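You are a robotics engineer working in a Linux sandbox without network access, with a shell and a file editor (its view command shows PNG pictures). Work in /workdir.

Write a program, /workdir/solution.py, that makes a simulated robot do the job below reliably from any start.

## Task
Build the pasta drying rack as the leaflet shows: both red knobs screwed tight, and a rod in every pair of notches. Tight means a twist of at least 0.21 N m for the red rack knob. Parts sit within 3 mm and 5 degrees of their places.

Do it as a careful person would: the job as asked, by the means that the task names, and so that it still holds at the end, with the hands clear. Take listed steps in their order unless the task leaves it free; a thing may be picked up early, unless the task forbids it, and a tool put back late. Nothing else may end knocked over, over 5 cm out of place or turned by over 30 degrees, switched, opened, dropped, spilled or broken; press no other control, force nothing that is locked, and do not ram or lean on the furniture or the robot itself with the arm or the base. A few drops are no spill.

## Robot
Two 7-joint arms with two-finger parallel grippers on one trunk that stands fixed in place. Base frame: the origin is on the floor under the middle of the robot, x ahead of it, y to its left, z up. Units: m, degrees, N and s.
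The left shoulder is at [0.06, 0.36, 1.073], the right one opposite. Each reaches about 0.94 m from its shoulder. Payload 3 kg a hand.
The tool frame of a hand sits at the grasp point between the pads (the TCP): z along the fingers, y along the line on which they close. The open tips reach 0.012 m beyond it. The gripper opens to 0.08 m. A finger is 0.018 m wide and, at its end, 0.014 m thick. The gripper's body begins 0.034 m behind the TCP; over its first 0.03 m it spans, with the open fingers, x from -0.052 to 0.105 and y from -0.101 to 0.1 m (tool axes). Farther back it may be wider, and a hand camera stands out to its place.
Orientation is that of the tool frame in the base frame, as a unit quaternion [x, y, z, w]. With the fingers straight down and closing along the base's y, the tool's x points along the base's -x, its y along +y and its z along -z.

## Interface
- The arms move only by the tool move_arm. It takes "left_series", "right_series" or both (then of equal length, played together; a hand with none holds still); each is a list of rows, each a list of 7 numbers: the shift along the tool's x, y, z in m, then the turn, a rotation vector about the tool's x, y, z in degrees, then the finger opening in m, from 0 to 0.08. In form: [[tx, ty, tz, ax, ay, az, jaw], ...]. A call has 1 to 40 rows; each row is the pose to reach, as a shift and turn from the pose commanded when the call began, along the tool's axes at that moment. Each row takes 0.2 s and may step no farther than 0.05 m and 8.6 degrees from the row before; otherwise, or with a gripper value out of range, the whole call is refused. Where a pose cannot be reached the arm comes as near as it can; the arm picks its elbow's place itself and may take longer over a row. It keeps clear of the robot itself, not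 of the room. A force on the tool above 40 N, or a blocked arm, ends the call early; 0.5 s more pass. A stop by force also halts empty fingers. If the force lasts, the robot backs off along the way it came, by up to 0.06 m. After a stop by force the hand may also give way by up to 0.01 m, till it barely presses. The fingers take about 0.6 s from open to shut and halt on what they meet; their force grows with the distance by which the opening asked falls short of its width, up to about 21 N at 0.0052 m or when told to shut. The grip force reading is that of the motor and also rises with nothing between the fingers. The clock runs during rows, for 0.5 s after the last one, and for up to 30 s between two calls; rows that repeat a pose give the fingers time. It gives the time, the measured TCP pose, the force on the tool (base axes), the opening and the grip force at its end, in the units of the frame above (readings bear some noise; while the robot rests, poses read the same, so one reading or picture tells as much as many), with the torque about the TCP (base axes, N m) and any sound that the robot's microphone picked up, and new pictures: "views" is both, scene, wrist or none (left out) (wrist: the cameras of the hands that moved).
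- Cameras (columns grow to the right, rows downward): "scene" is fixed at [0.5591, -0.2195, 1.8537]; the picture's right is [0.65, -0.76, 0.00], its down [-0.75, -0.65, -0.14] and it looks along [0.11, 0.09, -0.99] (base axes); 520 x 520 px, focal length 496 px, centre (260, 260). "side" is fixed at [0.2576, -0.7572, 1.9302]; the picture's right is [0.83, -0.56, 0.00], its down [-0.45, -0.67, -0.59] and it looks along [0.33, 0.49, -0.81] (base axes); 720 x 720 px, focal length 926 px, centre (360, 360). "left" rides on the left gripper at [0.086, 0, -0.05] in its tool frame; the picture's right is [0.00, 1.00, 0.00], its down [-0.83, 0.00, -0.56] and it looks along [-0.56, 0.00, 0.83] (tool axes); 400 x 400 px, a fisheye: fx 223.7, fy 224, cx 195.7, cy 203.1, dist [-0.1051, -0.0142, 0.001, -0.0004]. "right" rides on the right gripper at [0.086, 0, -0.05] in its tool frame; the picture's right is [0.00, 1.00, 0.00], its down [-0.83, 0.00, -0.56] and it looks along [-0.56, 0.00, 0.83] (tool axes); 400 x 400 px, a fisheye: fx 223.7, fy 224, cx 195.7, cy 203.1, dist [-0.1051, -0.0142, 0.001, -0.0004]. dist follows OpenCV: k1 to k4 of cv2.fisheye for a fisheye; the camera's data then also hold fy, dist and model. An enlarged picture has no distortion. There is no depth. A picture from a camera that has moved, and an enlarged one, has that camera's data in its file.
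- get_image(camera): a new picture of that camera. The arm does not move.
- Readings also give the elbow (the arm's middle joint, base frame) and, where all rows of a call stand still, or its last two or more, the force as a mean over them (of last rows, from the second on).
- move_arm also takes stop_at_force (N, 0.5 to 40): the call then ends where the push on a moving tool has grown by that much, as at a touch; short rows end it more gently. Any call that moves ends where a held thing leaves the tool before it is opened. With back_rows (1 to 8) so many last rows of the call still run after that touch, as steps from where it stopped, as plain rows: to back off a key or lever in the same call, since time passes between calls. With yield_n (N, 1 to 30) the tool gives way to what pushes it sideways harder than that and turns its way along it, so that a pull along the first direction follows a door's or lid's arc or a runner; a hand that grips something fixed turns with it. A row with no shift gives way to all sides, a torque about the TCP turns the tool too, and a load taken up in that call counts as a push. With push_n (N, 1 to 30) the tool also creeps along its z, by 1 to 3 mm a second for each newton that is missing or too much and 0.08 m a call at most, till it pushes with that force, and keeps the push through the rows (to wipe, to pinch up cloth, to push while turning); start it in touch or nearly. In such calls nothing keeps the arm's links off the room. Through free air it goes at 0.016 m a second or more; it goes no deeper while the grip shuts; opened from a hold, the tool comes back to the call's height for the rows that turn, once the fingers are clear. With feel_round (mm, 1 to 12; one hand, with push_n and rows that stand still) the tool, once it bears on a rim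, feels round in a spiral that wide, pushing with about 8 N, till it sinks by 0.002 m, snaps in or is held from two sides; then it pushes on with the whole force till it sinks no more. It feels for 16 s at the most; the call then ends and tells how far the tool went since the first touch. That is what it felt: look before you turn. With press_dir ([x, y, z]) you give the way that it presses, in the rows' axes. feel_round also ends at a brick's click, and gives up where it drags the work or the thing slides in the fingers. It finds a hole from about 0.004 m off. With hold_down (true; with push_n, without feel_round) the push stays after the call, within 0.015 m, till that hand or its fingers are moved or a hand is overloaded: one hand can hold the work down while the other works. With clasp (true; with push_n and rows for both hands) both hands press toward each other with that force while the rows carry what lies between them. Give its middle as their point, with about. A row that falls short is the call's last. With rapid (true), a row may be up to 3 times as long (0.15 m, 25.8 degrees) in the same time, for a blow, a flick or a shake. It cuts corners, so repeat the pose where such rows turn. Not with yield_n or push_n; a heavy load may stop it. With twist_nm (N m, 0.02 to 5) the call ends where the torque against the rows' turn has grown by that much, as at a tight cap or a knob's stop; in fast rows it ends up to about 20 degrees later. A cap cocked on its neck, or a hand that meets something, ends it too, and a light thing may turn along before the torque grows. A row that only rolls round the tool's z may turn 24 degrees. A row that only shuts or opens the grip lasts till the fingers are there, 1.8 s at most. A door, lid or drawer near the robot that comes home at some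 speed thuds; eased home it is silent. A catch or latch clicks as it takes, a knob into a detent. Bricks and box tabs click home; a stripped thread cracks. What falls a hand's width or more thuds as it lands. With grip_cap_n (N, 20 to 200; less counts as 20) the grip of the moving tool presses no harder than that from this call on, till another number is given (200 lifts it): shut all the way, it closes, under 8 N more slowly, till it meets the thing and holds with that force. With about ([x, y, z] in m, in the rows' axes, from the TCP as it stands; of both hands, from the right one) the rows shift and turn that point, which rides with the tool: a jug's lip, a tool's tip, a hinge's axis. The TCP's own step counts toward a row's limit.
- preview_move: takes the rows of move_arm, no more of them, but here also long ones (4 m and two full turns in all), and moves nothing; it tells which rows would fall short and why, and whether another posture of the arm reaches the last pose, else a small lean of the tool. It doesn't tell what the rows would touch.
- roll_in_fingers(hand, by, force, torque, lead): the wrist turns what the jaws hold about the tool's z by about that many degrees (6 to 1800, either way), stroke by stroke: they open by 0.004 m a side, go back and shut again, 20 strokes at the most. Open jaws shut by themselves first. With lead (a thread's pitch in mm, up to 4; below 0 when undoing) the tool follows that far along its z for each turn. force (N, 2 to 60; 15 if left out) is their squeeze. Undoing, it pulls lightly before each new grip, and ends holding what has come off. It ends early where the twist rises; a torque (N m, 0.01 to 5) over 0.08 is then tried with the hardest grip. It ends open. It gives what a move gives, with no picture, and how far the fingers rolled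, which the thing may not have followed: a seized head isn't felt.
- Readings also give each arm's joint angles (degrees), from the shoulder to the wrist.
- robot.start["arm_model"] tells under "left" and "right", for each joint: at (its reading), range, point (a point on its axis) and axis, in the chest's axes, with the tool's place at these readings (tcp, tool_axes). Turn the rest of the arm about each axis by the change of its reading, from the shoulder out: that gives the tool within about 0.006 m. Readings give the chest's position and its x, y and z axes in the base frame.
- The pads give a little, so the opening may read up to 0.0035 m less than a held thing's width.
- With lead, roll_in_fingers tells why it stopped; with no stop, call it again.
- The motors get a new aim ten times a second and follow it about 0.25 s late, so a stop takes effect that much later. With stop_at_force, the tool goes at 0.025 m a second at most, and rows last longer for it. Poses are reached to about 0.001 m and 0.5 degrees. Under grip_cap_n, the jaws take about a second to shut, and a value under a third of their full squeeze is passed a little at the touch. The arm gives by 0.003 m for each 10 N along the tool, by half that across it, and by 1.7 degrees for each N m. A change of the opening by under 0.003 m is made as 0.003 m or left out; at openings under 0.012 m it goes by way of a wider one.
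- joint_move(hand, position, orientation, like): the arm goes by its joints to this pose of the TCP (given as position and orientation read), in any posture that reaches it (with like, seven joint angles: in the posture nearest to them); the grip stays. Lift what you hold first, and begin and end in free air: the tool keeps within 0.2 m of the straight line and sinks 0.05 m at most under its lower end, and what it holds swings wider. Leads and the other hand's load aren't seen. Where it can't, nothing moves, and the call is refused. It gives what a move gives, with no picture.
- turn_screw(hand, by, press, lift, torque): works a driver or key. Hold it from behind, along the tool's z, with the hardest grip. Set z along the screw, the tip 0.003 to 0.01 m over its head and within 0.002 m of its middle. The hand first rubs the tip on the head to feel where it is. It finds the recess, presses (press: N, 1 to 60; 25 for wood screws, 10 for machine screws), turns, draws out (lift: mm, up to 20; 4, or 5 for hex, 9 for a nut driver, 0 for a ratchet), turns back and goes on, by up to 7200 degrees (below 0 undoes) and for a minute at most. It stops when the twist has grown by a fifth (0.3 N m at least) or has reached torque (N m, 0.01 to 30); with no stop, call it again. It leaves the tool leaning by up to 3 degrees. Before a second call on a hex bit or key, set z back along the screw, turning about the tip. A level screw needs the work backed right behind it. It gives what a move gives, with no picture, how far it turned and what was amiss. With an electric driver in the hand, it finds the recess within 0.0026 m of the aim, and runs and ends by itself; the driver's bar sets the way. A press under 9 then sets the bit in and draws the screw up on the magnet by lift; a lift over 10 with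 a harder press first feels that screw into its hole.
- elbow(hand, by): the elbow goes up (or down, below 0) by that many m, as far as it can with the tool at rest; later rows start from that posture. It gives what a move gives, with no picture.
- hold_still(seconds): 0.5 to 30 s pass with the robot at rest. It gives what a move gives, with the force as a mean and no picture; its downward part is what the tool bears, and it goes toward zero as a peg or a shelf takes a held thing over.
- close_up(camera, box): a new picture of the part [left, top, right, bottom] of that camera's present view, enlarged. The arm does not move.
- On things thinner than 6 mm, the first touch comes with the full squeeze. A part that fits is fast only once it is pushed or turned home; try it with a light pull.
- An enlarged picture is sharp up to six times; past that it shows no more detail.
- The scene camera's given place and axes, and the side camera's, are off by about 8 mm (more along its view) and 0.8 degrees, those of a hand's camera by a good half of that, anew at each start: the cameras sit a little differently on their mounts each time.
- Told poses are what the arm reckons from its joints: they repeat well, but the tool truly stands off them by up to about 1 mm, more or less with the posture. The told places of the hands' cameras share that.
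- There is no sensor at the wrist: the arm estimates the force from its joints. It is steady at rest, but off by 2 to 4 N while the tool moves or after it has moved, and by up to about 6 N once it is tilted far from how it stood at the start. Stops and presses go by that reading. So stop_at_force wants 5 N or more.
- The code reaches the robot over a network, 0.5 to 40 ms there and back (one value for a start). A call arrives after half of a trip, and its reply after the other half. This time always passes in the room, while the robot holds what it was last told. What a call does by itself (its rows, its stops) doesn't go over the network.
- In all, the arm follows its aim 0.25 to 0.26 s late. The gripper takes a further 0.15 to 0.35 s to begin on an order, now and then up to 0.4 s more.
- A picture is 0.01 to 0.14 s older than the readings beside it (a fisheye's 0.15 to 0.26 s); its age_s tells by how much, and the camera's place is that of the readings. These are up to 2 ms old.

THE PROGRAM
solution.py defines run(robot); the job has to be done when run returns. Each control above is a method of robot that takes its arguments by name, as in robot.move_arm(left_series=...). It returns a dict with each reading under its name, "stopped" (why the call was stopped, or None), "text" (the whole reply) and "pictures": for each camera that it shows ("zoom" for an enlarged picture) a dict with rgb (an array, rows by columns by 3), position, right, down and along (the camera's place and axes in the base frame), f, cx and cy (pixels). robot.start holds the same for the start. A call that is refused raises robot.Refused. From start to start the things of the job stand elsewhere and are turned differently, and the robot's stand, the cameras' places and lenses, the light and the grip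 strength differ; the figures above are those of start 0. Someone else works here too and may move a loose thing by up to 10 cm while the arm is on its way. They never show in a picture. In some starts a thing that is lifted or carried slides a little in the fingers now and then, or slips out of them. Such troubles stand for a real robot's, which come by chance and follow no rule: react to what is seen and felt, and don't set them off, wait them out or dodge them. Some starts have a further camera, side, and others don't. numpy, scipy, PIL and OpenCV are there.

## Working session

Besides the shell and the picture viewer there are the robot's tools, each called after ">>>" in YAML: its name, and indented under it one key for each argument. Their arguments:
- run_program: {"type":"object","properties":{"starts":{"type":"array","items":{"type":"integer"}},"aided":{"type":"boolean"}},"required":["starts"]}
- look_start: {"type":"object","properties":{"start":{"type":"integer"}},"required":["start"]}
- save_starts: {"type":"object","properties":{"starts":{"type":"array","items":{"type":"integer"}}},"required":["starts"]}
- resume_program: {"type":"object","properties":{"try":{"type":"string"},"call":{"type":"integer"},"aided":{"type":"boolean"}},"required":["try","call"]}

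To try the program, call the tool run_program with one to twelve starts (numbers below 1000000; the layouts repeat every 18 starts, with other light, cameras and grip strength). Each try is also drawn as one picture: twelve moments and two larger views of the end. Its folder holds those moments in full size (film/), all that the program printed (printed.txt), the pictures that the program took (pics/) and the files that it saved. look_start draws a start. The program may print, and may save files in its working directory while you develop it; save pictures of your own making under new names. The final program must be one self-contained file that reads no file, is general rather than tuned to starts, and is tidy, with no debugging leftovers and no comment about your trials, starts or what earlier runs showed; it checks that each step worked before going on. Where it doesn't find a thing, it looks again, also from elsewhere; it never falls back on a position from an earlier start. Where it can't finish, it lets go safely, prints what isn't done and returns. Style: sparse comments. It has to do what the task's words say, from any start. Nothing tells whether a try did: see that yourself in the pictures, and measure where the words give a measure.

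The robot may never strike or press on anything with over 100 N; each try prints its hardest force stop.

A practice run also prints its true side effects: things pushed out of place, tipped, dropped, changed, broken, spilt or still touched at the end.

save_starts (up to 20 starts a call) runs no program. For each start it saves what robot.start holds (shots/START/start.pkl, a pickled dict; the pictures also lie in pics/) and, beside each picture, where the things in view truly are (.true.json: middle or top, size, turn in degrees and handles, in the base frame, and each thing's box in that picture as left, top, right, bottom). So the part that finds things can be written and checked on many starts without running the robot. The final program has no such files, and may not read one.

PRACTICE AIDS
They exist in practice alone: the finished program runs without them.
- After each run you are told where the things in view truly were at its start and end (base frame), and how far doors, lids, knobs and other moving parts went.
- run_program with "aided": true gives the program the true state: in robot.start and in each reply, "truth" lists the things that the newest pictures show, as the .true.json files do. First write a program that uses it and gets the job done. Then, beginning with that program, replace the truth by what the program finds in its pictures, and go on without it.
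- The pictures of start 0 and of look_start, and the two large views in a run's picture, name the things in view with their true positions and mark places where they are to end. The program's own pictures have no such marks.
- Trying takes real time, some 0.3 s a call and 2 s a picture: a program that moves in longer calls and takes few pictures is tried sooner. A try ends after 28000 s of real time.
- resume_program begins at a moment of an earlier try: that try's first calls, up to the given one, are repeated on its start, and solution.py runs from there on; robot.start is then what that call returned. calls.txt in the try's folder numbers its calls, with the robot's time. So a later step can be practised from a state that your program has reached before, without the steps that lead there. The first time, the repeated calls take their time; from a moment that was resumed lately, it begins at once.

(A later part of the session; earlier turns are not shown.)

```bash
cd /workdir; sed -n 680,700p runs/052_start110/log.txt | cut -c1-220; cat runs/052_start110/*.txt | grep -i "truly\|knob\|base" | grep -v "^==\|PRINT\|fit\|  " | head -20; ls runs/052_start110; sed -n 1,140p src/e_plan.py
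```

```text
== advance call 275 real 411 []
== mount call 275 real 411 ['place4']
276 t427 move L 9 travel<clamp<take<fill  [0.6263 0.2927 0.8426] yaw-90.0 sl0 F [-1.0, 1.2, 1.9] T [-0.14, -0.04, -0.01] gap 0.0388 0.0 q 21 25 -14 122 11 33 -91
277 t428 hold L 0 rest<confirm<clamp<take  [0.6262 0.2926 0.8427] yaw-90.0 sl0 F [-0.3, 0.8, 1.0] T [-0.12, 0.02, -0.01] gap 0.0388 0.0 q 21 25 -14 122 11 33 -91
278 LOOK 60 confirm<clamp<take<fill f1002
   FIT knob [60] confirm 0.87 mid [0.6263 0.2933 0.7673] yaw-1.9 tilt0.7 moved [-0.2  0.3  0.4 -0.   0.1 -0.3] err [0.3 0.3 0.3] true yaw -125.0 tilt 0
279 t430 move L 4 settle<clamp<take<fill  [0.6266 0.2939 0.8005] yaw-90.0 sl0 F [-1.5, -0.1, 0.4] T [-0.02, -0.05, -0.01] gap 0.0388 0.0 q 19 30 -12 121 13 29 -92
280 t431 move L 2 settle<clamp<take<fill  [0.6264 0.2923 0.8006] yaw-90.0 sl0 F [-0.6, 0.1, 1.1] T [-0.05, 0.02, -0.01] gap 0.0388 0.1 q 19 30 -12 121 13 29 -92
281 t432 move L 2 settle<clamp<take<fill  [0.6264 0.2941 0.8006] yaw-90.0 sl0 F [0.0, -0.5, 0.6] T [0.02, 0.06, -0.01] gap 0.0388 0.0 q 19 30 -12 121 13 29 -92
282 t432 move L 2 settle<clamp<take<fill  [0.6254 0.2931 0.8006] yaw-90.0 sl0 F [-0.4, 1.0, 1.1] T [-0.12, 0.0, -0.03] gap 0.0388 0.0 q 20 30 -12 122 12 28 -91
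283 t434 move L 6 clamp<take<fill {'stop_at_force': 10} [0.6267 0.293  0.7726] yaw-90.0 sl0 F [-0.6, 0.0, 1.7] T [-0.11, -0.07, 0.04] gap 0.0388 0.0 q 18 34 -10 120 13 26 -92
284 t435 move L 1 grip<clamp<take<fill  [0.6266 0.2931 0.7727] yaw-90.0 sl0 F [-0.8, 0.8, 1.6] T [-0.1, -0.05, -0.01] gap 0.0285 40.4 q 18 34 -10 120 13 26 -92
285 t437 move L 4 take<fill  [0.6268 0.2935 0.808 ] yaw-90.0 sl0 F [-0.2, 0.6, 0.0] T [-0.09, 0.03, 0.02] gap 0.0285 39.7 q 20 29 -13 121 13 30 -92
286 t439 move L 13 travel<carry<set_knob<fill  [0.6359 0.2823 1.0182] yaw-90.4 sl0 F [-1.2, -1.0, 1.3] T [0.06, -0.12, -0.05] gap 0.0 30.4 q 23 9 -16 115 2 56 -84
   >> heard: thud
   >> stopped in row 7 (left hand): the held thing left the tool; the commanded pose is now the measured one
   STOPPED: stopped in row 7 (left hand): the held thing left the tool; the commanded pose is now the measured one
== SETBACK in mount stopped in row 7 (left hand): the held thing left the tool; the commanded pose is now the measured one
== SETBACK in advance stopped in row 7 (left hand): the held thing left the tool; the commanded pose is now the measured one
PRINT setback: stopped in row 7 (left hand): the held thing left the tool; the commanded pose is now the measured one
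== let_go call 286 real 423 []
29 LOOK 7 views_round_base<review f399
32 LOOK 8 views_round_base<review f353
35 LOOK 9 views_round_base<review f426
39 LOOK 10 views_round_base<review f414
42 LOOK 11 views_round_base<review f402
45 LOOK 12 views_round_base<review f494
199 LOOK 47 view_of<measure_base<tow f350
333 LOOK 72 carry<set_knob<fill f472
334 LOOK 73 set_knob<fill f460
339 t527 move L 4 lower<insert<set_knob<fill {'stop_at_force': 6} [0.7745 0.1056 0.9606] yaw-23.3 sl0 F [-0.6, -0.4, 0.2] T [-0.02, -0.12, -0.03] gap 0.0285 39.7 q 35 48 -24 65 19 70 -11
340 t528 move L 2 lower<insert<set_knob<fill {'stop_at_force': 6} [0.7747 0.1055 0.9603] yaw-23.3 sl0 F [-0.9, -0.7, 0.7] T [0.01, -0.12, -0.03] gap 0.0285 40.0 q 34 48 -24 65 19 70 -11
341 t534 move L 24 turn_knob<screw<set_knob<fill {'twist_nm': 0.25} [0.7735 0.1051 0.9597] yaw-190.1 sl0 F [-0.8, 1.6, 4.4] T [-0.17, -0.01, -0.07] gap 0.0285 39.8 q 17 45 3 67 -3 67 -169
356 t580 move L 38 turn_knob<screw<set_knob<fill {'twist_nm': 0.25} [0.7727 0.1054 0.9556] yaw-189.8 sl0 F [-1.4, 0.9, 0.9] T [0.04, 0.01, -0.11] gap 0.0277 40.4 q 16 45 4 67 -3 66 -168
361 t596 move L 38 turn_knob<screw<set_knob<fill {'twist_nm': 0.25} [0.7736 0.1044 0.9562] yaw-189.8 sl0 F [0.1, 1.9, 0.7] T [-0.09, -0.08, -0.07] gap 0.0281 40.0 q 17 45 3 66 -2 67 -168
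366 t611 move L 38 turn_knob<screw<set_knob<fill {'twist_nm': 0.25} [0.7737 0.1051 0.9564] yaw-189.9 sl0 F [-1.9, 0.3, 0.8] T [0.11, -0.11, -0.04] gap 0.0281 40.0 q 18 45 2 66 -2 67 -169
371 t628 move L 38 turn_knob<screw<set_knob<fill {'twist_nm': 0.25} [0.7739 0.1054 0.9561] yaw-189.9 sl0 F [-0.9, -0.2, 1.2] T [0.01, -0.1, -0.19] gap 0.0281 39.5 q 17 45 3 67 -2 67 -169
376 t642 move L 38 turn_knob<screw<set_knob<fill {'twist_nm': 0.25} [0.7743 0.1054 0.9566] yaw-189.6 sl0 F [0.1, -0.4, 2.2] T [-0.02, -0.06, -0.03] gap 0.0281 40.0 q 17 46 4 66 -3 68 -168
381 t655 move L 38 turn_knob<screw<set_knob<fill {'twist_nm': 0.25} [0.7738 0.1054 0.9568] yaw-86.4 sl0 F [0.2, 0.2, 0.8] T [-0.01, -0.06, -0.07] gap 0.0262 39.9 q 28 46 -13 66 10 67 -71
397 LOOK 74 check_knob<screw<set_knob<fill f598
[70] setback: the knob is not where it was
calls.txt
film
film.png
log.pkl
log.txt
pics
printed.txt
solution.py
states
# ---------------------------------------------------------------- planning

HOVER = 0.07
OPENING = {UPRIGHT: 0.036, RAIL: 0.036, KNOB: 0.039, ROD: 0.015}
FITTINGS = {UPRIGHT: [turn(z=spin) for spin in range(0, 360, 90)],
            RAIL: [turn(z=spin) for spin in (0, 180)],
            KNOB: [turn(z=spin) for spin in range(0, 360, 15)],
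            ROD: [turn(x=flip) @ turn(z=spin) for flip in (0, 180) for spin in np.arange(0, 360, 7.5)]}


def holds(part, middle_only=False):
    """Ways to take a part, as (effort, tool pose)."""
    if part.shape is UPRIGHT:
        for spin, lean in itertools.product(range(0, 360, 90), (20, 10, 30, 0, 45)):
            hand = hand_pose((-0.006 * (lean > 40), 0, 0.146), 0, lean)
            yield abs(lean - 20) / 20, squared(part).pose @ turn(z=spin) @ hand
        spots = [] if middle_only or part.standing else [0, -0.03, 0.03, -0.055, 0.055]
        for spin, lean, along, rise in itertools.product((0, 180), (0, -15, -30, -42), spots, (0.004, 0.009, 0.014)):
            yield abs(lean) / 25 + 25 * abs(along) + 100 * rise, level(part) @ hand_pose((along, 0, rise), spin, lean)
    elif part.shape is RAIL:
        frame = level(part)
        top = apply(inverse(frame), part.corners)[:, 2].max()
        spots = [0.0] if middle_only else [0.0, -0.043, 0.043, -0.095, 0.095]
        leans, rises = (8, 0, -12, -25, -38), (-0.001, 0.002, 0.005)
        for spin, lean, along, rise in itertools.product((0, 180), leans, spots, rises):
            yield (abs(lean - 8) / 25 + 25 * abs(along) + 200 * (rise + 0.001),
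                   frame @ hand_pose((along, 0, top + rise), spin, lean))
    elif part.shape is ROD:
        for spin, lean, along, roll in itertools.product((0, 180), (0, -12), (-0.03, 0, 0.035), np.arange(-3, 4) * 7.5):
            yield (abs(lean) / 15 + 20 * (along + 0.03) + abs(roll) / 40,
                   level(part) @ turn(z=spin) @ turn(x=roll) @ hand_pose((along, 0, 0.005), 0, lean))
    else:
        step = 90 if 80 < part.tilt < 100 else 180 if 20 < part.tilt < 160 else 15
        yaws = np.arange(0, 360, step) + (heading(part.pose[:3, 2]) if step > 15 else 0)
        leans = [0] if middle_only else [0, 25, -25, -47]
        for yaw, lean, height in itertools.product(yaws, leans, (0.017, 0.021, 0.025, 0.03)):
            point = [*apply(part.pose, (0, 0, 0.013))[:2], part.lowest + height + 0.0005 * bool(lean)]
            hold = hand_pose(point, yaw, lean)
            if height < 0.03 or abs(hold[:3, 1] @ part.pose[:3, 2]) > 0.9 and not lean:
                yield abs(lean) / 100 + 200 * (height - 0.017), hold


def landing(knob):
    """The effort still to come when a knob is let go in this attitude."""
    return knob.tilt / 50 if knob.tilt < 25 else 3 if 75 < knob.tilt < 112 else 6 if knob.tilt > 170 else np.inf


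class Bench:
    """The robot and what it knows about the table."""

    def __init__(self, robot):
        self.robot, self.readings = robot, robot.start
        self.arms = self.left, self.right = Arm(self, "left"), Arm(self, "right")
        self.table = self.base = self.board = self.tray = self.ground = self.brink = None
        self.loose, self.filled, self.snags, self.awkward, self.doubt = [], [], [], [], 0

    def call(self, name, **arguments):
        try:
            reply = getattr(self.robot, name)(**arguments)
        except self.robot.Refused as refusal:
            raise Setback(f"{name} was refused: {refusal}") from None
        if "left_position" in reply:
            self.readings = reply
        return reply

    @property
    def slabs(self):
        return [slab for slab in (self.base, self.board, self.tray) if slab]

    @property
    def rack(self):
        return [place.on(self.base) for place in self.filled]

    def things(self, *without):
        return [thing for thing in self.slabs + self.rack + self.loose if thing not in without]

    def floor(self, x, y):
        """The height of what a thing at (x, y) would lie on."""
        return max((slab.pose[2, 3] for slab in self.slabs if slab.range_of(x, y) < 0), default=self.table)

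    def laid(self, part, *without):
        """A level part as it would come to rest on what lies under it: a bar leans if that is uneven."""
        frame = shift(*part.middle) if part.shape is KNOB else level(part)
        half = apply(inverse(frame), part.corners).max(axis=0) - 0.004 * (part.shape is KNOB)
        under = [apply(inverse(frame) @ thing.pose, thing.shape.cover)
                 for thing in self.things(*without) if not thing.standing]
        under = np.vstack(under + [[(end * half[0], 0, self.table - part.middle[2]) for end in (-1, 1)]])
        under = under[(np.abs(under[:, :2]) <= half[:2]).all(axis=1) & (under[:, 2] < 0.045)]
        pitches = np.zeros(1) if part.shape is KNOB else np.arange(-30, 30.1, 0.5)
        heights = (under[:, 2] + np.outer(np.tan(np.radians(pitches)), under[:, 0])).max(axis=1)
        rise = heights.min() + part.middle[2] - part.lowest
        return Part(part.shape, frame @ shift(z=rise) @ turn(y=pitches[heights.argmin()]) @ inverse(frame) @ part.pose)

    def screens(self, part):
        """What may hide a part; the slabs are sunk a little, to spare the edges that lie on them."""
        sunk = [Part(slab.shape, shift(z=-0.002) @ slab.pose) for slab in self.slabs if slab.shape is not part.shape]
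        return sunk + [thing for thing in self.rack + self.loose
                       if thing.shape is not part.shape or np.linalg.norm(thing.middle - part.middle) > 0.012]

    def room(self, points, things, radii=0.0):
        """The least distance of points from the table and from things, up to 0.025 m."""
        low, high = points.min(axis=0) - np.max(radii) - 0.025, points.max(axis=0) + np.max(radii) + 0.025
        near = [thing for thing in things if (thing.low < high).all() and (thing.high > low).all()]
        gaps = [points[:, 2] - (self.table or 0.0)] + [thing.distance(points, radii + 0.025) for thing in near]
        return min(0.025, (np.min(gaps, axis=0) - radii).min())

    def strain(self, arm, tool, opening, things, between=None):
        """How cramped it is to work at this pose and leave it again; between is the part between the fingers."""
        if slant(tool) > 49 or not arm.reaches(tool, 0.01):
            return np.inf
        poses = [tool, tool @ shift(z=-HOVER / 3), tool @ shift(z=-HOVER), shift(z=0.04) @ tool]
        slack, cost = min(map(arm.slack, poses)), 0.0
        if slack < 0.004:
            return np.inf
        fingers = 2 * len(FINGER_POINTS)
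        for pose in poses:
            body = arm.body(pose, opening)
            tips, hand = self.room(body[:fingers], things), self.room(body[fingers:], things, BODY_RADII[fingers:])
            own = self.room(body[fingers:], [between], BODY_RADII[fingers:]) if between else np.inf
            if tips < 0 or min(hand, own) < 0.002:
                return np.inf
            cost = max(cost, 3 * max(0, 1 - tips / 0.004) ** 2 + 3 * max(0, 1 - min(hand, own + 0.01) / 0.015) ** 2)
        return cost + 2 * max(0, 1 - slack / 0.025) ** 2 + (arm.winding(tool) / 180) ** 4 + self.doubt * RANDOM.random()

    def choose(self, part, options, goals, arms, things=None):
        """The easiest (arm, tool pose at the part, pose to bring it to), or None.

        goals(arm, grasp) lists (effort, pose of the part) by rising effort.
        """
        things, opening = self.things(part) if things is None else things, OPENING[part.shape]
        picks = [(effort + 3 * rank + self.strain(arm, hold, opening, things, part), arm, hold)
                 for effort, hold in options for rank, arm in enumerate(arms)
                 if not any(apart(hold, snag) < 0.015 and abs(hold[:3, 1] @ snag[:3, 1]) > 0.95 for snag in self.snags)]
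        best, choice, known = np.inf, None, {}
        for cost, arm, hold in sorted(picks, key=lambda pick: pick[0]):
            if cost >= best:
                break
            grasp = inverse(hold) @ squared(part).pose
            for effort, pose in goals(arm, grasp):
                if cost + effort >= best:
```

```bash
cd /workdir; sed -n 140,441p src/e_plan.py
```

```text
                if cost + effort >= best:
                    break
                tool = pose @ inverse(grasp)
                key = arm.side, (tool.round(3) + 0.0).tobytes()
                if key not in known:
                    known[key] = self.strain(arm, tool, opening, things, Part(part.shape, pose))
                if cost + effort + known[key] < best:
                    best, choice = cost + effort + known[key], (arm, hold, pose)
        return choice

    def usual(self, shape):
        return self.right if shape is ROD else self.left

    def arms_for(self, part):
        return sorted(self.arms, key=lambda arm: np.linalg.norm(part.middle - arm.shoulder))

    def ease(self, part, things):
        """The effort to take a part in the way that mounting needs."""
        return min(effort + self.strain(self.usual(part.shape), hold, OPENING[part.shape], things, part)
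                   for effort, hold in holds(part, middle_only=True))

    def blockers(self, parts):
        """Loose things without which one of these parts could be taken."""
        for part in parts:
            if self.ease(part, self.things(part)) == np.inf:
                yield from [other for other in self.loose if other is not part and other.gap([part]) < 0.15
                            and self.ease(part, self.things(part, other)) < np.inf]

    def plan_mounting(self, part, place):
        seat = place.on(self.base).pose
        drops = {0.001: 0.2, 0.003: 0.6, 0.005: 1, 0.012: 12, 0.015: 14} if part.shape is ROD else {0.0: 0}

        def goals(arm, grasp):
            poses = [(slant(seat @ fitting @ inverse(grasp)), seat @ fitting) for fitting in FITTINGS[part.shape]]
            return sorted((((tilt / 45) ** 2 + drops[drop], shift(z=drop) @ pose)
                           for tilt, pose in poses for drop in drops if tilt < 49), key=lambda goal: goal[0])

        return self.choose(part, holds(part, middle_only=True), goals, self.arms_for(part))

    def plan_tip(self, rail, things):
        """The arm, the fingers' way and where a rail that lies on its side will be once it is tipped over, or None."""
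        height = 2 * RAIL.high[1]
        pivot = flat(*rail.middle[:2], self.table, heading(rail.pose[:3, 2])) @ shift(x=-RAIL_Z / 2)
        fallen, rolled = (resting(RAIL, rail.pose, *apply(pivot, (-way, 0, 0))[:2], self.table)
                          for way in (height / 2, height))
        if (rail.lowest > self.table + 0.005 or read_plan(self.ground, rolled.middle[None])[0] < 0.025
                or rolled.gap(things) < 0.006):
            return None
        edge = [apply(turn(y=-angle), (RAIL_Z, 0, height)) + (0.009, 0, 0.006) for angle in range(0, 65, 5)]
        ways = [[pivot @ hand_pose(point, yaw) for point in [edge[0] + (0.007, 0, 0), *edge]] for yaw in (0, 180)]
        options = [(max(self.strain(arm, pose, 0.016, things, rail) for pose in (poses[0], poses[-1])), arm, poses)
                   for arm in self.arms for poses in ways]
        strain, arm, poses = min(options, key=lambda option: option[0])
        return (arm, poses, fallen.pose) if strain < np.inf else None

    def plan_slide(self, part):
        """The arm, its pose on a part's top and the step that gives the part more room or brings it nearer; or None."""
        things, floor = self.things(part), self.floor(*part.middle[:2])
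        beside = [Part(PEGS, thing.pose) if thing is self.board and floor == thing.pose[2, 3] else thing
                  for thing in things if thing.high[2] > part.lowest + 0.003]
        shoulder, frame = self.arms_for(part)[0].shoulder, shift(*part.middle) if part.shape is KNOB else level(part)
        top = apply(inverse(frame) @ part.pose, part.shape.points)[:, 2].max()

        def merit(step):
            way = [Part(part.shape, shift(*share * step) @ part.pose) for share in (0, 0.33, 0.67, 1)]
            gaps, far = [one.gap(beside) for one in way], np.linalg.norm((way[-1].middle - shoulder)[:2]) - 0.74
            inside = read_plan(self.brink, way[-1].corners).min()
            blocked = min(gaps) < min(0.003, gaps[0] - 0.001)
            if blocked or inside < 0 or self.floor(*(part.middle + 1.3 * step)[:2]) != floor:
                return -1
            return min(gaps[-1], 0.035) - max(far, 0) + 0.5 * min(inside, 0.05) - 0.05 * np.linalg.norm(step)

        step = max(np.vstack([ring(length, 0) for length in (0.015, 0.03, 0.06)]), key=merit)
        if part.standing or part.middle[2] > floor + 0.04 or merit(step) < merit(0 * step) + 0.004:
            return None
        options, spots = [], (0,) if part.shape is KNOB else (0, -0.06, 0.06)
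        for arm, along, spin, lean in itertools.product(self.arms, spots, range(0, 360, 30), (0, -8, 8, -16, -28, -40)):
            tips = hand_pose(apply(frame, (along, 0, top)), heading(level(part)[:3, 0]) + spin, lean)
            tool = tips @ shift(-0.009 * np.sign(lean), 0, -0.012)
            strain = max(self.strain(arm, pose, 0, things, part) for pose in (tool, shift(*step) @ tool))
            options.append((strain + abs(lean) / 8 + 50 * abs(along) + 0.5 * bool(spin % 90), arm, tool))
        effort, arm, tool = min(options, key=lambda option: option[0])
        return (arm, tool, step) if effort < np.inf else None

    def handy(self, part, things):
        """Whether a part would lie clear of things, and so that the next step can be done with it."""
        if (read_plan(self.ground, apply(part.pose, part.shape.cover)).min() < (0.04 if part.shape is ROD else 0.015)
                or part.gap(things) < (0.035 if part.shape is RAIL else 0.02)
                or any(apart(part.pose, old) < 0.03 and part.pose[:3, 2] @ old[:3, 2] > 0.9 for old in self.awkward)):
            return False
        if part.shape is RAIL and 40 < part.tilt < 135:
            return bool(self.plan_tip(part, things))
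        return part.shape in (KNOB, ROD) or self.ease(part, things) < 3.5

    def free_spots(self, arm, part, things):
        """Bare spots on the table as (effort, x, y), well away from the rack and handy for the part's usual arm."""
        spots = GRID[::12, ::12][self.ground[::12, ::12] > 0.035]
        points = np.c_[spots, np.full(len(spots), self.table + 0.008)]
        free = np.min([thing.distance(points) for thing in things] + [read_plan(self.ground, points)], axis=0)
        ranges = [np.linalg.norm(spots - one.shoulder[:2], axis=1) for one in (arm, self.usual(part.shape))]
        effort = (25 * (0.075 - free).clip(0) + 10 * (np.abs(ranges[1] - 0.67) - 0.04).clip(0)
                  + 6 * (0.16 - read_plan(self.brink, points)).clip(0)
                  + 5 * (0.35 - np.linalg.norm(spots - self.base.middle[:2], axis=1)).clip(0))
        order = [i for i in np.argsort(effort) if free[i] > 0.035 and ranges[0][i] < 0.8]
        return [(effort[i], *spots[i]) for i in order[:30]]

    def set_downs(self, arm, held, grasp, spots, things, known):
        """Ways to set a part down on these spots, as (effort, pose) by rising effort; a knob may be turned over."""
        shape, tool, attitudes = held.shape, held.pose @ inverse(grasp), []
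        for change in (0, -25, 25, -47, 47, -72, 72) if shape is KNOB else (0,):
            hand = tool @ turn(y=change) if shape is KNOB else evened(tool @ grasp) @ tool
            part = Part(shape, hand @ grasp)
            effort = landing(part) if shape is KNOB else 0
            if slant(hand) < 49 and effort < np.inf:
                sunk = part.lowest - arm.body(hand, OPENING[shape])[:, 2].min()
                for pose in (turn(z=yaw) @ part.pose for yaw in range(0, 360, 20)):
                    facing_away = 1 + pose[0, 2] if shape in (KNOB, UPRIGHT) and part.tilt > 45 else 0
                    attitudes.append((effort + facing_away, pose, max(0, sunk + 0.002)))
        for (effort, attitude, rise), (extra, x, y) in sorted(itertools.product(attitudes, spots),
                                                              key=lambda pair: pair[0][0] + pair[1][0]):
            key = x, y, (attitude[:3, :3].round(2) + 0.0).tobytes()
            if key not in known:
                part = resting(shape, attitude, x, y, self.table)
                known[key] = part if self.handy(part, things) else None
            if known[key] and arm.reaches(known[key].pose @ inverse(grasp), 0.02):
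                yield effort + extra, shift(z=rise) @ known[key].pose

    def plan_set_down(self, part):
        things = self.things(part) + [place.on(self.base) for place in PLACES if place not in self.filled]
        spots, known = {arm: self.free_spots(arm, part, things) for arm in self.arms}, {}

        def goals(arm, grasp):
            return self.set_downs(arm, squared(part), grasp, spots[arm], things, known)

        return self.choose(part, holds(part), goals, self.arms_for(part))

    def plan_roll(self, rail):
        """Like choose, for resting an upturned rail so far over a slab's edge that it rolls off onto its side."""
        ledges = []
        for slab, side, along in itertools.product((self.base, self.board), range(4), (0, -0.04, 0.04)):
            edge = slab.pose @ turn(z=90 * side) @ shift(slab.shape.high[side % 2], along)
            above, below = (Part(RAIL, edge @ flat(x, 0, z, 90)) for x, z in [(0, 0), (0.035, slab.shape.low[2])])
            others = self.things(rail, slab)
            free = min(read_plan(self.ground, below.corners).min() - 0.01, below.gap(others), 0.06)
            if min(free, above.gap(others)) > 0.015:
                poses = [edge @ turn(y=24) @ flat(0.004, 0, RAIL_Z, yaw) @ turn(x=180) for yaw in (90, -90)]
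                ledges += [(abs(along) + 30 * (0.06 - free), pose) for pose in poses]
        ledges.sort(key=lambda ledge: ledge[0])
        return self.choose(rail, holds(rail), lambda arm, grasp: ledges, self.arms_for(rail))

    def plan_tow(self):
        """The arm, the upright that it grips, its pose there and the base's poses on the way; or None."""
        planner, base, others = TowPlanner(self), self.base.pose, self.slabs[1:] + self.loose
        bare = [place for place in self.filled if place.shape is UPRIGHT and place.beside(RAIL) not in self.filled]
        tows = sorted((tow for place in bare for tow in planner.ways(place)), key=lambda tow: tow[0])
        for _, place, run, first, length, last in tows[:120]:
            upright = place.on(self.base)
            things = [thing for thing in self.things() if apart(thing.pose, upright.pose) > 0.001]
            steps = [base @ turn(z=first * one) @ shift(*run * length * two) @ turn(z=last * three)
                     for share in np.linspace(0.25, 3, 12) for one, two, three in [(share - np.arange(3)).clip(0, 1)]]
            # Only a pull along the fingers' closing line does not tip the base.
            options = [(effort + rank + self.strain(arm, hold, OPENING[UPRIGHT], things, upright), arm, hold)
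                       for effort, hold in holds(upright) if abs(hold[:3, 1] @ base[:3, :3] @ run) > 0.9
                       for rank, arm in enumerate(self.arms)]
            for strain, arm, hold in sorted(options, key=lambda option: option[0]):
                tools = [hold] + [step @ inverse(base) @ hold for step in steps]
                if (strain < 6 and np.abs(np.diff([arm.winding(tool) for tool in tools])).max() < 90
                        and all(self.strain(arm, tool, OPENING[UPRIGHT], others) < 4.5 for tool in tools[::-1])):
                    return arm, upright, hold, steps
        return None

    def headroom(self, arm, tool, things, sway=0.0):
        """The room round the hand and its load, which may swing in the fingers by sway radians."""
        room = self.room(arm.body(tool, arm.opening or arm.gap), things, BODY_RADII)
        if arm.load:
            points = apply(arm.grasp, arm.load.cover)
            room = min(room, self.room(apply(tool, points), things, sway * np.linalg.norm(points, axis=1)))
        return room

    def inland(self, poses):
        """The distances from the table's edge along a way."""
        stretches = [np.linspace(one, other, 1 + int(np.linalg.norm(other - one) / 0.01), endpoint=False)
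                     for one, other in itertools.pairwise(np.array(poses)[:, :3, 3])]
        return read_plan(self.brink, np.vstack(stretches))

    def ways(self, arm, start, goal):
        """Ways from start to goal as (effort, whether a load stays over the table, poses)."""
        low, inwards = min(start[2, 3], goal[2, 3]), (0, 0.08, 0.2, -0.05, -0.1) if arm.load else (0, 0.08, 0.2)
        for rise, inward, sideways in itertools.product(np.arange(0, 0.43, 0.035), inwards, (0, 0.06, -0.06)):
            one, other = (shift(y=sideways * (pose[2, 3] == low)) @ pose for pose in (start, goal))
            first, last = (shift(z=max(0, low + rise - pose[2, 3])) @ pose for pose in (one, other))
            vias = [arm.drawn_in(first), arm.drawn_in(first, inward), arm.drawn_in(last, inward), arm.drawn_in(last)]
            poses = [start, one, *vias, other, goal] if rise or inward or sideways else [start, goal]
            inside = self.inland(poses) if arm.load else np.ones(1)
            effort = rise + abs(inward) + 4 * abs(sideways) + 5 * (0.15 - inside).clip(0).mean()
            poses = [pose for before, pose in itertools.pairwise(poses) if not np.allclose(before, pose)] or [goal]
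            yield effort, inside.min() > min(0.07, inside[0], inside[-1]) - 0.01, poses

    def route(self, arm, goal):
        """Poses that lead to goal over or round whatever is in the way; a load keeps away from the table's edge."""
        start, things = arm.tool, self.things()
        ways = sorted(self.ways(arm, start, goal), key=lambda way: way[0])
        for margin, anywhere in (0.02, False), (0.008, False), (0.008, True), (0.003, True):
            ends = [(pose, self.headroom(arm, pose, things, 7 * margin) - 0.002) for pose in (start, goal)]

            def passable(row):
                wanted = min(margin, *(room + 0.15 * np.hypot(*(row - pose)[:2, 3]) for pose, room in ends))
                return (arm.slack(row) > min(0.003, arm.slack(start))
                        and self.headroom(arm, row, things, 7 * margin) > wanted)

            for _, over_table, poses in ways:
                if over_table or anywhere:
                    rows = arm.path([start, *poses], 0.015, 6)
                    if all(passable(rows[i]) for i in RANDOM.permutation(len(rows))):
                        return poses
        raise Setback(f"no clear way for the {arm.side} hand")

    def travel(self, arm, goal):
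        """Goes to goal, with the other hand parked."""
        for other in self.arms:
            if other is not arm and apart(other.tool, other.home) > 0.02:
                other.move(*self.route(other, other.home), step=0.04)
        if abs(arm.reading("joint angles")[2]) > 50 and not arm.load:
            arm.move(*self.route(arm, arm.home), step=0.04)
            arm.unwind()
        arm.move(*self.route(arm, goal), step=0.04)

    def viewpoint(self, arm, part, distance, leans=(0, -17, -34), earlier=()):
        """A tool pose from which the camera has a good view of a part, unlike the earlier views."""
        things, now = self.things(part), arm.coordinates(arm.tool)
        points = apply(part.pose, part.shape.points[::max(1, len(part.shape.points) // 40)])
        best, choice = np.inf, None
        for more, (rank, lean), yaw in itertools.product((0, 0.07, 0.14), enumerate(leans), range(0, 360, 30)):
            tool = arm.vantage(part.middle, distance + more, yaw, lean)
            cost = 0.4 * rank + 10 * more + abs(arm.coordinates(tool)[6] - now[6]) / 250 + self.doubt * RANDOM.random()
            eye = (tool @ arm.mount)[:3, 3]
            for view in earlier:
                swing = np.cross(unit(view.eye - part.middle), unit(eye - part.middle))
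                swing = np.linalg.norm(swing) if part.shape is KNOB else abs(swing @ level(part)[:3, 0])
                cost += 8 * max(0, 0.55 - swing)
            if cost < best and arm.reaches(tool, 0.015) and self.headroom(arm, tool, self.things()) > 0.022:
                cost += 6 * np.any([thing.hides(eye, points) for thing in things], axis=0).mean()
                if cost < best:
                    best, choice = cost, tool
        if choice is None:
            raise OutOfSight(f"no view of the {part.shape.name}")
        return choice


class TowPlanner:
    """Finds a turn, a straight run and another turn that bring the base to where both hands can work on it.

    Points and directions on the table are complex numbers.
    """

    TURNS, RUNS = 7.5 * np.arange(13), 0.0125 * np.arange(15)
    RIM = np.array([complex(x, y) for x, y, _ in skin((-0.118, -0.068, 0), (0.118, 0.068, 0), 0.025)
                    if abs(x) > 0.11 or abs(y) > 0.06])

    def __init__(self, bench):
        self.left, self.right = (complex(*arm.shoulder[:2]) for arm in bench.arms)
        self.bench, self.middle, self.way = bench, complex(*bench.base.pose[:2, 3]), complex(*bench.base.pose[:2, 0])
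        self.lacking = self.shortfall(self.middle, self.way)

    def least(self, plan, middle, way):
        """The least value of a plan of the table under the base's rim."""
        cells = (np.expand_dims(middle, -1) + np.expand_dims(way, -1) * self.RIM - complex(*GRID[0, 0])) / CELL
        return plan[np.rint(cells.real).astype(int).clip(0, plan.shape[0] - 1),
                    np.rint(cells.imag).astype(int).clip(0, plan.shape[1] - 1)].min(axis=-1)

    def shortfall(self, middle, way, spare=0.0):
        """By how much holes or rods lie out of reach, or the base stands over the table's edge."""
        total = np.maximum(0, spare - 0.008 - self.least(self.bench.brink, middle, way))
        for side in (-1, 1):
            rod = middle + side * NOTCH_X[-1] * 1j * way - self.right
            total += np.maximum(0, abs(middle + side * HOLE_X * way - self.left) - 0.78 + spare)
            total += np.maximum(0, abs(rod) - 0.8 - 0.095 * abs((rod / way).imag) / abs(rod) + spare)
        return total

    def ways(self, place):
        """Useful tows by the upright at a place, as (score, place, direction of the run, turn, run, turn)."""
        points = GRID.reshape(-1, 2)
        free = np.min([thing.distance(np.c_[points, np.full(len(points), thing.middle[2])], 0.12)
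                       for thing in self.bench.slabs[1:] + self.bench.loose], axis=0).reshape(GRID.shape[:2])
        hole = place.offset[0, 3]
        for run, one, other in itertools.product((1, -1, 1j, -1j), (1, -1), (1, -1)):
            first, length, last = np.meshgrid(one * self.TURNS, self.RUNS, other * self.TURNS, indexing="ij")
            middle = self.middle + self.way * np.exp(1j * np.radians(first)) * run * length
            way = self.way * np.exp(1j * np.radians(first + last))
            gap, edge = self.least(free, middle, way), self.least(self.bench.brink, middle, way)
            reach = -np.minimum(abs(middle + hole * way - self.left), abs(middle + hole * way - self.right))
            safe = np.all([value > min(wanted, value[0, 0, 0] - 0.002)
                           for value, wanted in [(gap, 0.015), (edge, -0.025), (reach, -0.8)]], axis=0)
            for stage in safe[:, 0, 0], safe[:, :, 0], safe:
                np.logical_and.accumulate(stage, axis=-1, out=stage)
            effort = (abs(first) + abs(last)) / 90 + length * (5 if run == np.sign(hole) else 12)
            score = (effort + 300 * self.shortfall(middle, way, 0.008) + 25 * self.shortfall(middle, way, 0.03)
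                     + 25 * (0.06 - gap).clip(0))
            useful = safe & (self.shortfall(middle, way) <= 0.8 * self.lacking)
            for at in sorted(zip(*np.nonzero(useful)), key=score.__getitem__)[:25]:
                yield score[at], place, np.array([run.real, run.imag, 0]), first[at], length[at], last[at]
```

```bash
cd /workdir; sed -n 650,690p runs/052_start121/log.txt | cut -c1-190; echo ...; sed -n 810,900p runs/052_start121/log.txt | grep -v "LOOK\|sweep" | cut -c1-190
```

```text
== advance call 178 real 294 []
== tow call 178 real 294 []
179 t319 move L 15 travel<clamp<tow  [0.7182 0.1542 0.982 ] yaw-120.2 sl20 F [0.8, 0.0, 2.4] T [0.2, 0.13, 0.14] gap 0.0357 0.1 q -6 35 24 84 5 68 -107
180 t320 hold L 0 rest<confirm<clamp<tow  [0.7187 0.1543 0.9819] yaw-120.0 sl20 F [0.9, 0.8, 0.3] T [0.08, 0.15, 0.1] gap 0.0357 0.0 q -6 35 24 84 5 68 -107
181 LOOK 41 confirm<clamp<tow f376
   FIT upright [41] confirm 0.94 mid [0.7068 0.1343 0.8506] yaw149.9 tilt0.0 moved [ 0.2 -0.   0.1  0.   0.  -0.1] err [-0.2  0.3 -0.1] true yaw -120.0 tilt 0
182 t321 move L 4 settle<clamp<tow  [0.7115 0.1423 0.9422] yaw-120.0 sl20 F [0.8, 0.9, 1.1] T [0.09, 0.02, 0.12] gap 0.0357 0.0 q -5 37 24 87 5 62 -107
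183 t322 move L 2 settle<clamp<tow  [0.7113 0.1425 0.9436] yaw-120.0 sl20 F [1.4, 0.6, 0.8] T [0.1, 0.1, 0.1] gap 0.0357 0.0 q -5 37 24 87 5 63 -107
184 t323 move L 2 settle<clamp<tow  [0.7124 0.1431 0.9423] yaw-120.0 sl20 F [0.3, -0.1, 1.4] T [0.17, -0.05, 0.1] gap 0.0357 0.0 q -5 37 24 87 5 63 -107
185 t324 move L 2 settle<clamp<tow  [0.7114 0.1426 0.9424] yaw-120.0 sl20 F [2.2, -0.3, 1.3] T [0.2, 0.12, 0.09] gap 0.0357 0.2 q -5 37 24 87 5 63 -107
186 t326 move L 6 clamp<tow {'stop_at_force': 10} [0.7065 0.1343 0.9168] yaw-120.5 sl20 F [0.7, -0.1, 2.6] T [0.22, 0.07, 0.16] gap 0.0357 0.1 q -4 39 24 89 4 60 -107
187 t327 move L 1 grip<clamp<tow  [0.7065 0.1343 0.9169] yaw-120.5 sl20 F [0.7, -0.1, 2.7] T [0.23, 0.11, 0.12] gap 0.0216 22.6 q -4 39 24 88 4 60 -107
188 t336 move L 40 tow {'stop_at_force': 28} [0.6711 0.0589 0.917 ] yaw-75.6 sl20 F [4.5, 1.3, 1.8] T [0.26, -0.12, 0.14] gap 0.0219 23.1 q 7 29 18 107 12 32 -63
189 t342 move L 32 tow {'stop_at_force': 28} [0.6269 0.0111 0.917 ] yaw-53.5 sl20 F [-1.5, 1.5, 2.3] T [0.18, 0.02, -0.33] gap 0.0225 22.6 q 19 25 11 115 9 22 -32
190 t344 move L 1 grip<withdraw<tow  [0.6272 0.0112 0.9171] yaw-53.0 sl20 F [0.0, 0.1, 1.1] T [0.29, 0.07, 0.05] gap 0.0366 0.0 q 20 25 11 115 9 22 -31
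191 t346 move L 7 withdraw<tow  [0.6134 0.0307 0.9828] yaw-52.8 sl20 F [-0.3, -0.4, 1.2] T [0.14, 0.05, 0.13] gap 0.0366 0.1 q 18 15 12 118 11 28 -32
192 t349 move L 15 travel<view_of<measure_base<tow  [0.6719 0.0243 1.0345] yaw-120.1 sl34 F [-0.4, -2.1, 1.8] T [0.39, 0.16, 0.11] gap 0.0798 0.2 q 32 31 6 81 -38 75 -69
193 t350 hold L 0 rest<view_of<measure_base<tow  [0.672  0.0243 1.0344] yaw-120.1 sl34 F [-1.0, -1.4, 1.7] T [0.35, 0.1, 0.04] gap 0.0798 0.0 q 32 31 6 81 -38 75 -69
194 LOOK 42 view_of<measure_base<tow f352
   FIT base [42] measure_base 0.93 mid [0.7029 0.0588 0.7553] yaw-148.9 tilt0.0 moved [ 5.  -5.3 -0.   0.  -0.  -5.7] err [-0.1  0.8  0.3] true yaw 31.0 tilt 0
== advance call 194 real 331 []
== mount call 194 real 331 ['place0']
195 t355 move L 19 travel<clamp<take<fill  [0.8288 0.373  0.9749] yaw-0.2 sl20 F [0.0, -1.7, 2.6] T [0.43, 0.11, 0.19] gap 0.036 0.0 q 3 35 -5 88 6 36 -4
196 t356 hold L 0 rest<confirm<clamp<take  [0.8287 0.3728 0.9749] yaw-0.3 sl20 F [-0.9, -1.7, 2.2] T [0.49, 0.03, 0.21] gap 0.036 0.0 q 3 35 -5 88 6 36 -5
197 LOOK 43 confirm<clamp<take<fill f358
   FIT upright [43] confirm 0.92 mid [0.8542 0.3713 0.8441] yaw-0.4 tilt0.1 moved [ 0.1  0.  -0.4  0.1  0.2  0.3] err [-0.8  1.3  0.4] true yaw -90.0 tilt 0
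198 t358 move L 4 settle<clamp<take<fill  [0.8448 0.3707 0.9358] yaw-0.3 sl20 F [-1.0, -1.0, 0.9] T [0.27, 0.02, 0.29] gap 0.036 0.0 q 3 41 -4 84 6 34 -4
199 t359 move L 2 settle<clamp<take<fill  [0.8443 0.3716 0.9369] yaw-0.2 sl20 F [-1.0, -1.0, 2.9] T [0.28, 0.04, 0.3] gap 0.036 0.2 q 3 41 -4 84 6 34 -4
200 t360 move L 2 settle<clamp<take<fill  [0.8453 0.3713 0.9357] yaw-0.7 sl20 F [1.9, -0.6, 1.4] T [0.25, 0.26, 0.25] gap 0.036 0.1 q 2 41 -4 83 6 35 -5
201 t360 move L 2 settle<clamp<take<fill  [0.8445 0.3719 0.9361] yaw-0.5 sl20 F [0.5, -1.2, 1.5] T [0.38, 0.09, 0.29] gap 0.036 0.0 q 3 41 -5 83 5 35 -4
202 t362 move L 6 clamp<take<fill {'stop_at_force': 10} [0.8548 0.371  0.91  ] yaw-0.5 sl20 F [-0.7, -1.9, 3.2] T [0.31, 0.22, 0.17] gap 0.036 0.0 q 2 45 -4 80 5 34 -4
203 t363 move L 1 grip<clamp<take<fill  [0.8547 0.3711 0.9098] yaw-0.3 sl20 F [0.0, -1.0, 3.6] T [0.21, 0.29, 0.11] gap 0.0216 22.4 q 2 45 -4 80 6 33 -5
204 t365 move L 4 take<fill  [0.8552 0.3709 0.9448] yaw-0.3 sl20 F [-2.1, -0.6, 0.5] T [0.45, -0.26, 0.15] gap 0.0048 23.2 q 2 42 -4 80 5 37 -4
   >> stopped in row 4 (left hand): the held thing left the tool; the commanded pose is now the measured one
   STOPPED: stopped in row 4 (left hand): the held thing left the tool; the commanded pose is now the measured one
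== SETBACK in mount stopped in row 4 (left hand): the held thing left the tool; the commanded pose is now the measured one
== SETBACK in advance stopped in row 4 (left hand): the held thing left the tool; the commanded pose is now the measured one
PRINT setback: stopped in row 4 (left hand): the held thing left the tool; the commanded pose is now the measured one
== let_go call 204 real 341 []
205 t366 move L 1 grip<let_go  [0.8552 0.3709 0.9448] yaw-0.3 sl20 F [-2.2, -0.6, 0.5] T [0.43, -0.26, 0.16] gap 0.0147 0.1 q 2 42 -4 80 5 37 -4
206 t368 move L 4 let_go  [0.841  0.3709 0.983 ] yaw-0.3 sl20 F [-0.3, -1.2, 1.8] T [0.38, 0.1, 0.22] gap 0.0147 0.0 q 3 37 -4 84 5 38 -4
...
== mount call 253 real 402 ['place0']
254 t450 move L 18 travel<clamp<take<fill  [0.8291 0.3722 0.9766] yaw-0.5 sl20 F [0.0, -0.3, 2.1] T [0.28, 0.04, 0.34] gap 0.0354 0.0 q 5 35 -7 88 8 37 -6
255 t452 hold L 0 rest<confirm<clamp<take  [0.829  0.3722 0.9767] yaw-0.7 sl20 F [-1.0, -1.1, 1.8] T [0.34, -0.08, 0.33] gap 0.0354 0.1 q 5 35 -7 88 8 36 -6
   FIT upright [59] confirm 0.93 mid [0.854  0.3715 0.8439] yaw-0.8 tilt0.1 moved [ 0.5  0.1 -0.4  0.1  0.1 -0.3] err [-1.   1.5  0.1] true yaw -90.0 tilt 0
257 t453 move L 4 settle<clamp<take<fill  [0.8444 0.3719 0.9356] yaw-0.7 sl20 F [-1.2, -2.0, 2.9] T [0.44, 0.08, 0.31] gap 0.0354 0.0 q 4 41 -7 84 8 34 -6
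258 t454 move L 2 settle<clamp<take<fill  [0.8447 0.3716 0.9359] yaw-0.7 sl20 F [-1.0, -0.9, 1.7] T [0.38, 0.01, 0.2] gap 0.0354 0.1 q 4 41 -7 84 8 34 -6
259 t456 move L 6 clamp<take<fill {'stop_at_force': 10} [0.8549 0.3713 0.9105] yaw-0.7 sl20 F [-0.8, -1.4, 1.4] T [0.28, 0.05, 0.2] gap 0.0354 0.0 q 4 45 -6 80 8 34 -6
260 t457 move L 1 grip<clamp<take<fill  [0.8549 0.3713 0.9104] yaw-0.6 sl20 F [-0.7, -1.5, 1.4] T [0.26, 0.03, 0.19] gap 0.0216 23.5 q 4 45 -6 80 8 34 -6
261 t458 move L 4 take<fill  [0.8547 0.3713 0.9453] yaw-0.7 sl20 F [-0.6, -0.9, -0.6] T [0.35, 0.0, 0.03] gap 0.0216 23.1 q 4 42 -6 80 8 37 -6
262 t461 move L 9 travel<carry<set_upright<fill  [0.7782 0.1049 0.9548] yaw31.0 sl20 F [0.4, -2.0, 1.4] T [0.45, 0.24, 0.22] gap 0.0216 22.9 q 39 41 -22 82 -2 46 56
263 t462 hold L 0 rest<carry<set_upright<fill  [0.7782 0.1049 0.9551] yaw30.9 sl20 F [0.4, -2.0, 1.5] T [0.44, 0.25, 0.23] gap 0.0216 22.7 q 39 41 -22 82 -2 46 56
   FIT upright [60] check_load 0.86 mid [0.7784 0.1056 0.8891] yaw30.8 tilt0.6 moved [-0.8  0.1  0.6 -0.5  0.4  0.2] err [0.4 1.6 0.3] true yaw -59.0 tilt 0
265 t464 move L 3 settle<bring<set_upright<fill  [0.7785 0.1047 0.9432] yaw31.5 sl21 F [0.4, -0.9, 2.0] T [0.26, 0.14, 0.13] gap 0.0216 23.2 q 39 41 -22 83 -2 44 57
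266 t465 move L 2 settle<bring<set_upright<fill  [0.7782 0.1033 0.9431] yaw31.5 sl21 F [-0.1, 0.4, 1.4] T [0.17, 0.13, 0.06] gap 0.0216 23.1 q 39 41 -22 83 -2 44 57
267 t466 move L 2 settle<bring<set_upright<fill  [0.7785 0.1045 0.9428] yaw31.0 sl20 F [-0.3, -1.2, 0.0] T [0.38, 0.05, 0.14] gap 0.0216 23.2 q 39 41 -22 83 -2 44 56
268 t467 move L 2 settle<bring<set_upright<fill  [0.7785 0.1045 0.9428] yaw31.0 sl20 F [-0.3, -1.2, 0.0] T [0.36, 0.06, 0.15] gap 0.0216 23.1 q 39 41 -22 83 -2 44 56
269 t468 hold L 0 rest<set_upright<fill  [0.7785 0.1045 0.9428] yaw31.0 sl20 F [-0.3, -1.2, 0.0] T [0.37, 0.05, 0.17] gap 0.0216 23.7 q 39 41 -22 83 -2 44 56
   FIT upright [61, 62] check_load 0.84 mid [0.7794 0.1047 0.8758] yaw30.9 tilt0.3 moved [ 0.6  0.   0.8  0.2 -0.1 -0.1] err [ 0.4  1.7 -0.9] true yaw -59.0 tilt 1
   FIT base [61, 62] check_target 0.91 mid [0.7025 0.058  0.7553] yaw-148.8 tilt0.0 moved [ 0.3 -0.2  0.   0.  -0.   0. ] err [-0.5  0.   0.3] true yaw 31.0 tilt 0
272 t469 move L 2 settle<bring<insert<set_upright  [0.7791 0.1039 0.9395] yaw31.3 sl20 F [-0.1, -1.1, 1.0] T [0.41, 0.22, 0.1] gap 0.0216 22.9 q 39 42 -21 82 -2 45 56
273 t470 move L 4 lower<insert<set_upright<fill {'stop_at_force': 6} [0.7786 0.1035 0.93  ] yaw31.3 sl20 F [-0.7, -1.0, 0.5] T [0.33, 0.02, 0.13] gap 0.0216 23.4 q 39 43 -21 83 -2 44 57
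274 t472 move L 6 lower<insert<set_upright<fill {'stop_at_force': 10} [0.7792 0.1034 0.9175] yaw31.3 sl20 F [-2.1, 0.0, 9.3] T [0.25, 0.3, 0.11] gap 0.0216 23.2 q 38 44 -21 82 -2 43 57
275 t474 move L 1 grip<withdraw<release<set_upright  [0.7791 0.1033 0.9175] yaw31.3 sl20 F [-1.1, -1.2, 2.7] T [0.19, 0.13, 0.1] gap 0.0357 0.1 q 38 44 -21 83 -2 43 57
276 t476 move L 7 withdraw<release<set_upright<fill  [0.7579 0.0914 0.9789] yaw31.3 sl20 F [0.0, -2.2, 0.6] T [0.43, 0.12, 0.18] gap 0.0357 0.1 q 41 36 -22 86 -3 47 58
== advance call 276 real 432 []
== mount call 276 real 432 ['place2']
277 t479 move L 13 travel<clamp<take<fill  [0.7602 0.4431 0.8432] yaw0.0 sl8 F [-0.2, -0.6, 0.8] T [0.25, 0.09, 0.2] gap 0.0357 0.1 q 0 40 -7 96 10 35 -13
278 t480 hold L 0 rest<confirm<clamp<take  [0.7602 0.443  0.8435] yaw-0.0 sl8 F [-0.1, 0.0, 1.5] T [0.2, 0.11, 0.18] gap 0.0357 0.1 q 0 40 -7 96 10 35 -13
   FIT rail [63] confirm 0.93 mid [0.7691 0.4436 0.7656] yaw0.2 tilt0.5 moved [-0.3  0.7  0.2  0.   0.   0.1] err [-0.9  1.6  0.6] true yaw -90.0 tilt 0
280 t481 move L 4 settle<clamp<take<fill  [0.765  0.4437 0.802 ] yaw0.5 sl8 F [0.6, -0.9, 1.5] T [0.24, 0.16, 0.2] gap 0.0357 0.0 q 0 45 -7 94 10 32 -13
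281 t482 move L 2 settle<clamp<take<fill  [0.7658 0.443  0.8012] yaw0.0 sl8 F [-0.4, 0.2, 2.3] T [0.11, 0.1, 0.21] gap 0.0357 0.0 q 0 46 -6 94 10 32 -13
282 t483 move L 2 settle<clamp<take<fill  [0.7647 0.444  0.801 ] yaw0.1 sl8 F [0.0, -1.2, 1.3] T [0.15, 0.07, 0.2] gap 0.0357 0.0 q 0 46 -7 93 10 33 -13
283 t484 move L 2 settle<clamp<take<fill  [0.7656 0.4432 0.8014] yaw0.5 sl8 F [1.2, -0.8, 1.3] T [0.17, 0.21, 0.12] gap 0.0357 0.1 q 0 46 -7 93 10 32 -12
284 t486 move L 6 clamp<take<fill {'stop_at_force': 10} [0.7689 0.4435 0.7872] yaw0.3 sl8 F [-1.3, -1.1, 3.7] T [0.14, 0.16, 0.12] gap 0.0357 0.2 q 0 48 -6 92 10 32 -13
   >> stopped in row 6 (left hand): the force on the tool changed by as much as was asked; the commanded pose now lies on the row's line, as far along as the tool got
   STOPPED: stopped in row 6 (left hand): the force on the tool changed by as much as was asked; the commanded pose now lies on the row's line, as far along as the tool got
== SETBACK in mount the fingers met something beside the rail
== SETBACK in advance the fingers met something beside the rail
PRINT setback: the fingers met something beside the rail
== let_go call 284 real 439 []
285 t487 move L 1 grip<let_go  [0.7674 0.4437 0.7872] yaw0.1 sl8 F [-0.4, -0.7, 5.1] T [0.22, 0.08, 0.08] gap 0.0354 0.0 q 0 48 -6 92 10 31 -13
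286 t488 move L 4 let_go  [0.7621 0.4434 0.8266] yaw0.1 sl8 F [-0.7, 0.2, 0.5] T [0.17, -0.02, 0.25] gap 0.0357 0.0 q 0 42 -7 95 9 34 -13
== review call 286 real 441 []
   FIT base [68, 69, 70] find_slab 0.73 mid [0.7018 0.0586 0.7554] yaw-148.9 tilt0.0 moved [-0.4  0.5  0.1  0.   0.  -0. ] err [-1.2  0.6  0.4] true yaw 31.0 tilt 0
   FIT rod board [68, 69, 70] find_slab 0.87 mid [ 0.766  -0.2441  0.7523] yaw1.5 tilt0.0 moved [ 0.   0.2 -0.1 -0.  -0.   0. ] 
   FIT parts board [68, 69, 70] find_slab 0.93 mid [0.7685 0.4308 0.7525] yaw0.0 tilt0.0 moved [-0.  -0.3 -0.1 -0.   0.  -0. ] 
== inspect_rack call 309 real 467 []
310 t527 move L 15 travel<rack_view<inspect_rack<review  [0.6554 0.0606 1.1236] yaw-179.9 sl34 F [0.2, -1.8, 1.2] T [0.35, 0.21, 0.22] gap 0.0801 0.1 q 7 6 21 113 -32 34 -128
311 t528 hold L 0 rest<rack_view<inspect_rack<review  [0.6562 0.0612 1.1237] yaw-179.9 sl34 F [-0.9, -0.7, 1.9] T [0.2, 0.13, 0.11] gap 0.0801 0.0 q 7 6 21 112 -32 34 -128
   FIT base [71] rack_view 0.92 mid [0.7023 0.0583 0.7554] yaw-148.9 tilt0.0 moved [ 0.5 -0.3 -0.   0.   0.  -0. ] err [-0.7  0.3  0.4] true yaw 31.0 tilt 0
313 t532 move L 16 travel<view_of<inspect_rack<review  [0.699  0.1753 1.1133] yaw-89.8 sl0 F [-1.0, -0.6, 1.4] T [0.22, -0.01, 0.13] gap 0.0801 0.0 q 5 20 13 85 -5 75 -70
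314 t532 hold L 0 rest<view_of<inspect_rack<review  [0.6992 0.1751 1.1126] yaw-89.8 sl0 F [0.5, -0.4, 1.8] T [0.16, 0.11, 0.14] gap 0.0801 0.0 q 5 20 13 85 -4 75 -70
   FIT upright [71, 72] sight 0.82 mid [0.7804 0.1046 0.8498] yaw-149.2 tilt0.3 moved [ 1.  -0.2 -0.8 -0.2 -0.2 -0.2] err [ 0.4  0.6 -1. ] true yaw -58.0 tilt 0
   FIT upright [71, 72] sight 0.63 mid [0.6258 0.0126 0.8466] yaw-148.9 tilt1.6 moved [ 0.6  0.7 -4.  -1.6  0.2  0. ] err [-0.2  1.6 -4.1] true yaw -57.0 tilt 0
   FIT rail [71, 72] sight 0.29 mid [0.7776 0.1066 0.9319] yaw-58.1 tilt0.5 moved [-1.8  1.8  2.5 -0.5  0.1  0.9] err [  34.6 -294.4  166.9] true yaw -88.0 tilt 0
   FIT rail [71, 72] sight 0.25 mid [0.6246 0.0108 0.9268] yaw-58.9 tilt0.8 moved [-0.6 -1.1 -2.5  0.7  0.5  0. ] err [-118.4 -390.2  161.8] true yaw -88.0 tilt 0
   FIT upright [69, 70, 71] find 0.60 mid [0.6244 0.012  0.8466] yaw-148.4 tilt1.3 moved [-1.4 -0.6 -0.   0.2 -0.1  0.5] err [-1.6  1.  -4.1] true yaw -57.0 tilt 0
   FIT upright [69, 70, 71] find 0.33 mid [0.7837 0.3691 0.8442] yaw0.2 tilt0.1 moved [ 0.1 -1.7 -0.1  0.  -0.1  0.2] err [  3.7 265.1  -6.6] true yaw -58.0 tilt 0
   FIT upright [69, 70, 71] find 0.34 mid [0.8546 0.3703 0.8442] yaw0.2 tilt0.2 moved [ 1.  -0.6 -0.  -0.1  0.1  0.2] err [ 74.6 266.3  -6.5] true yaw -58.0 tilt 0
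   FIT upright [69, 70, 71] find 0.30 mid [0.7541 0.4874 0.8443] yaw-179.3 tilt0.1 moved [ 0.6 -3.4  0.   0.1  0.1  0.7] err [-25.9 383.4  -6.5] true yaw -58.0 tilt 0
   FIT upright [69, 70, 71] find 0.31 mid [0.6809 0.4898 0.8443] yaw180.0 tilt0.1 moved [-2.6 -1.   0.   0.1 -0.1 -0.1] err [-99.1 385.8  -6.5] true yaw -58.0 tilt 0
```

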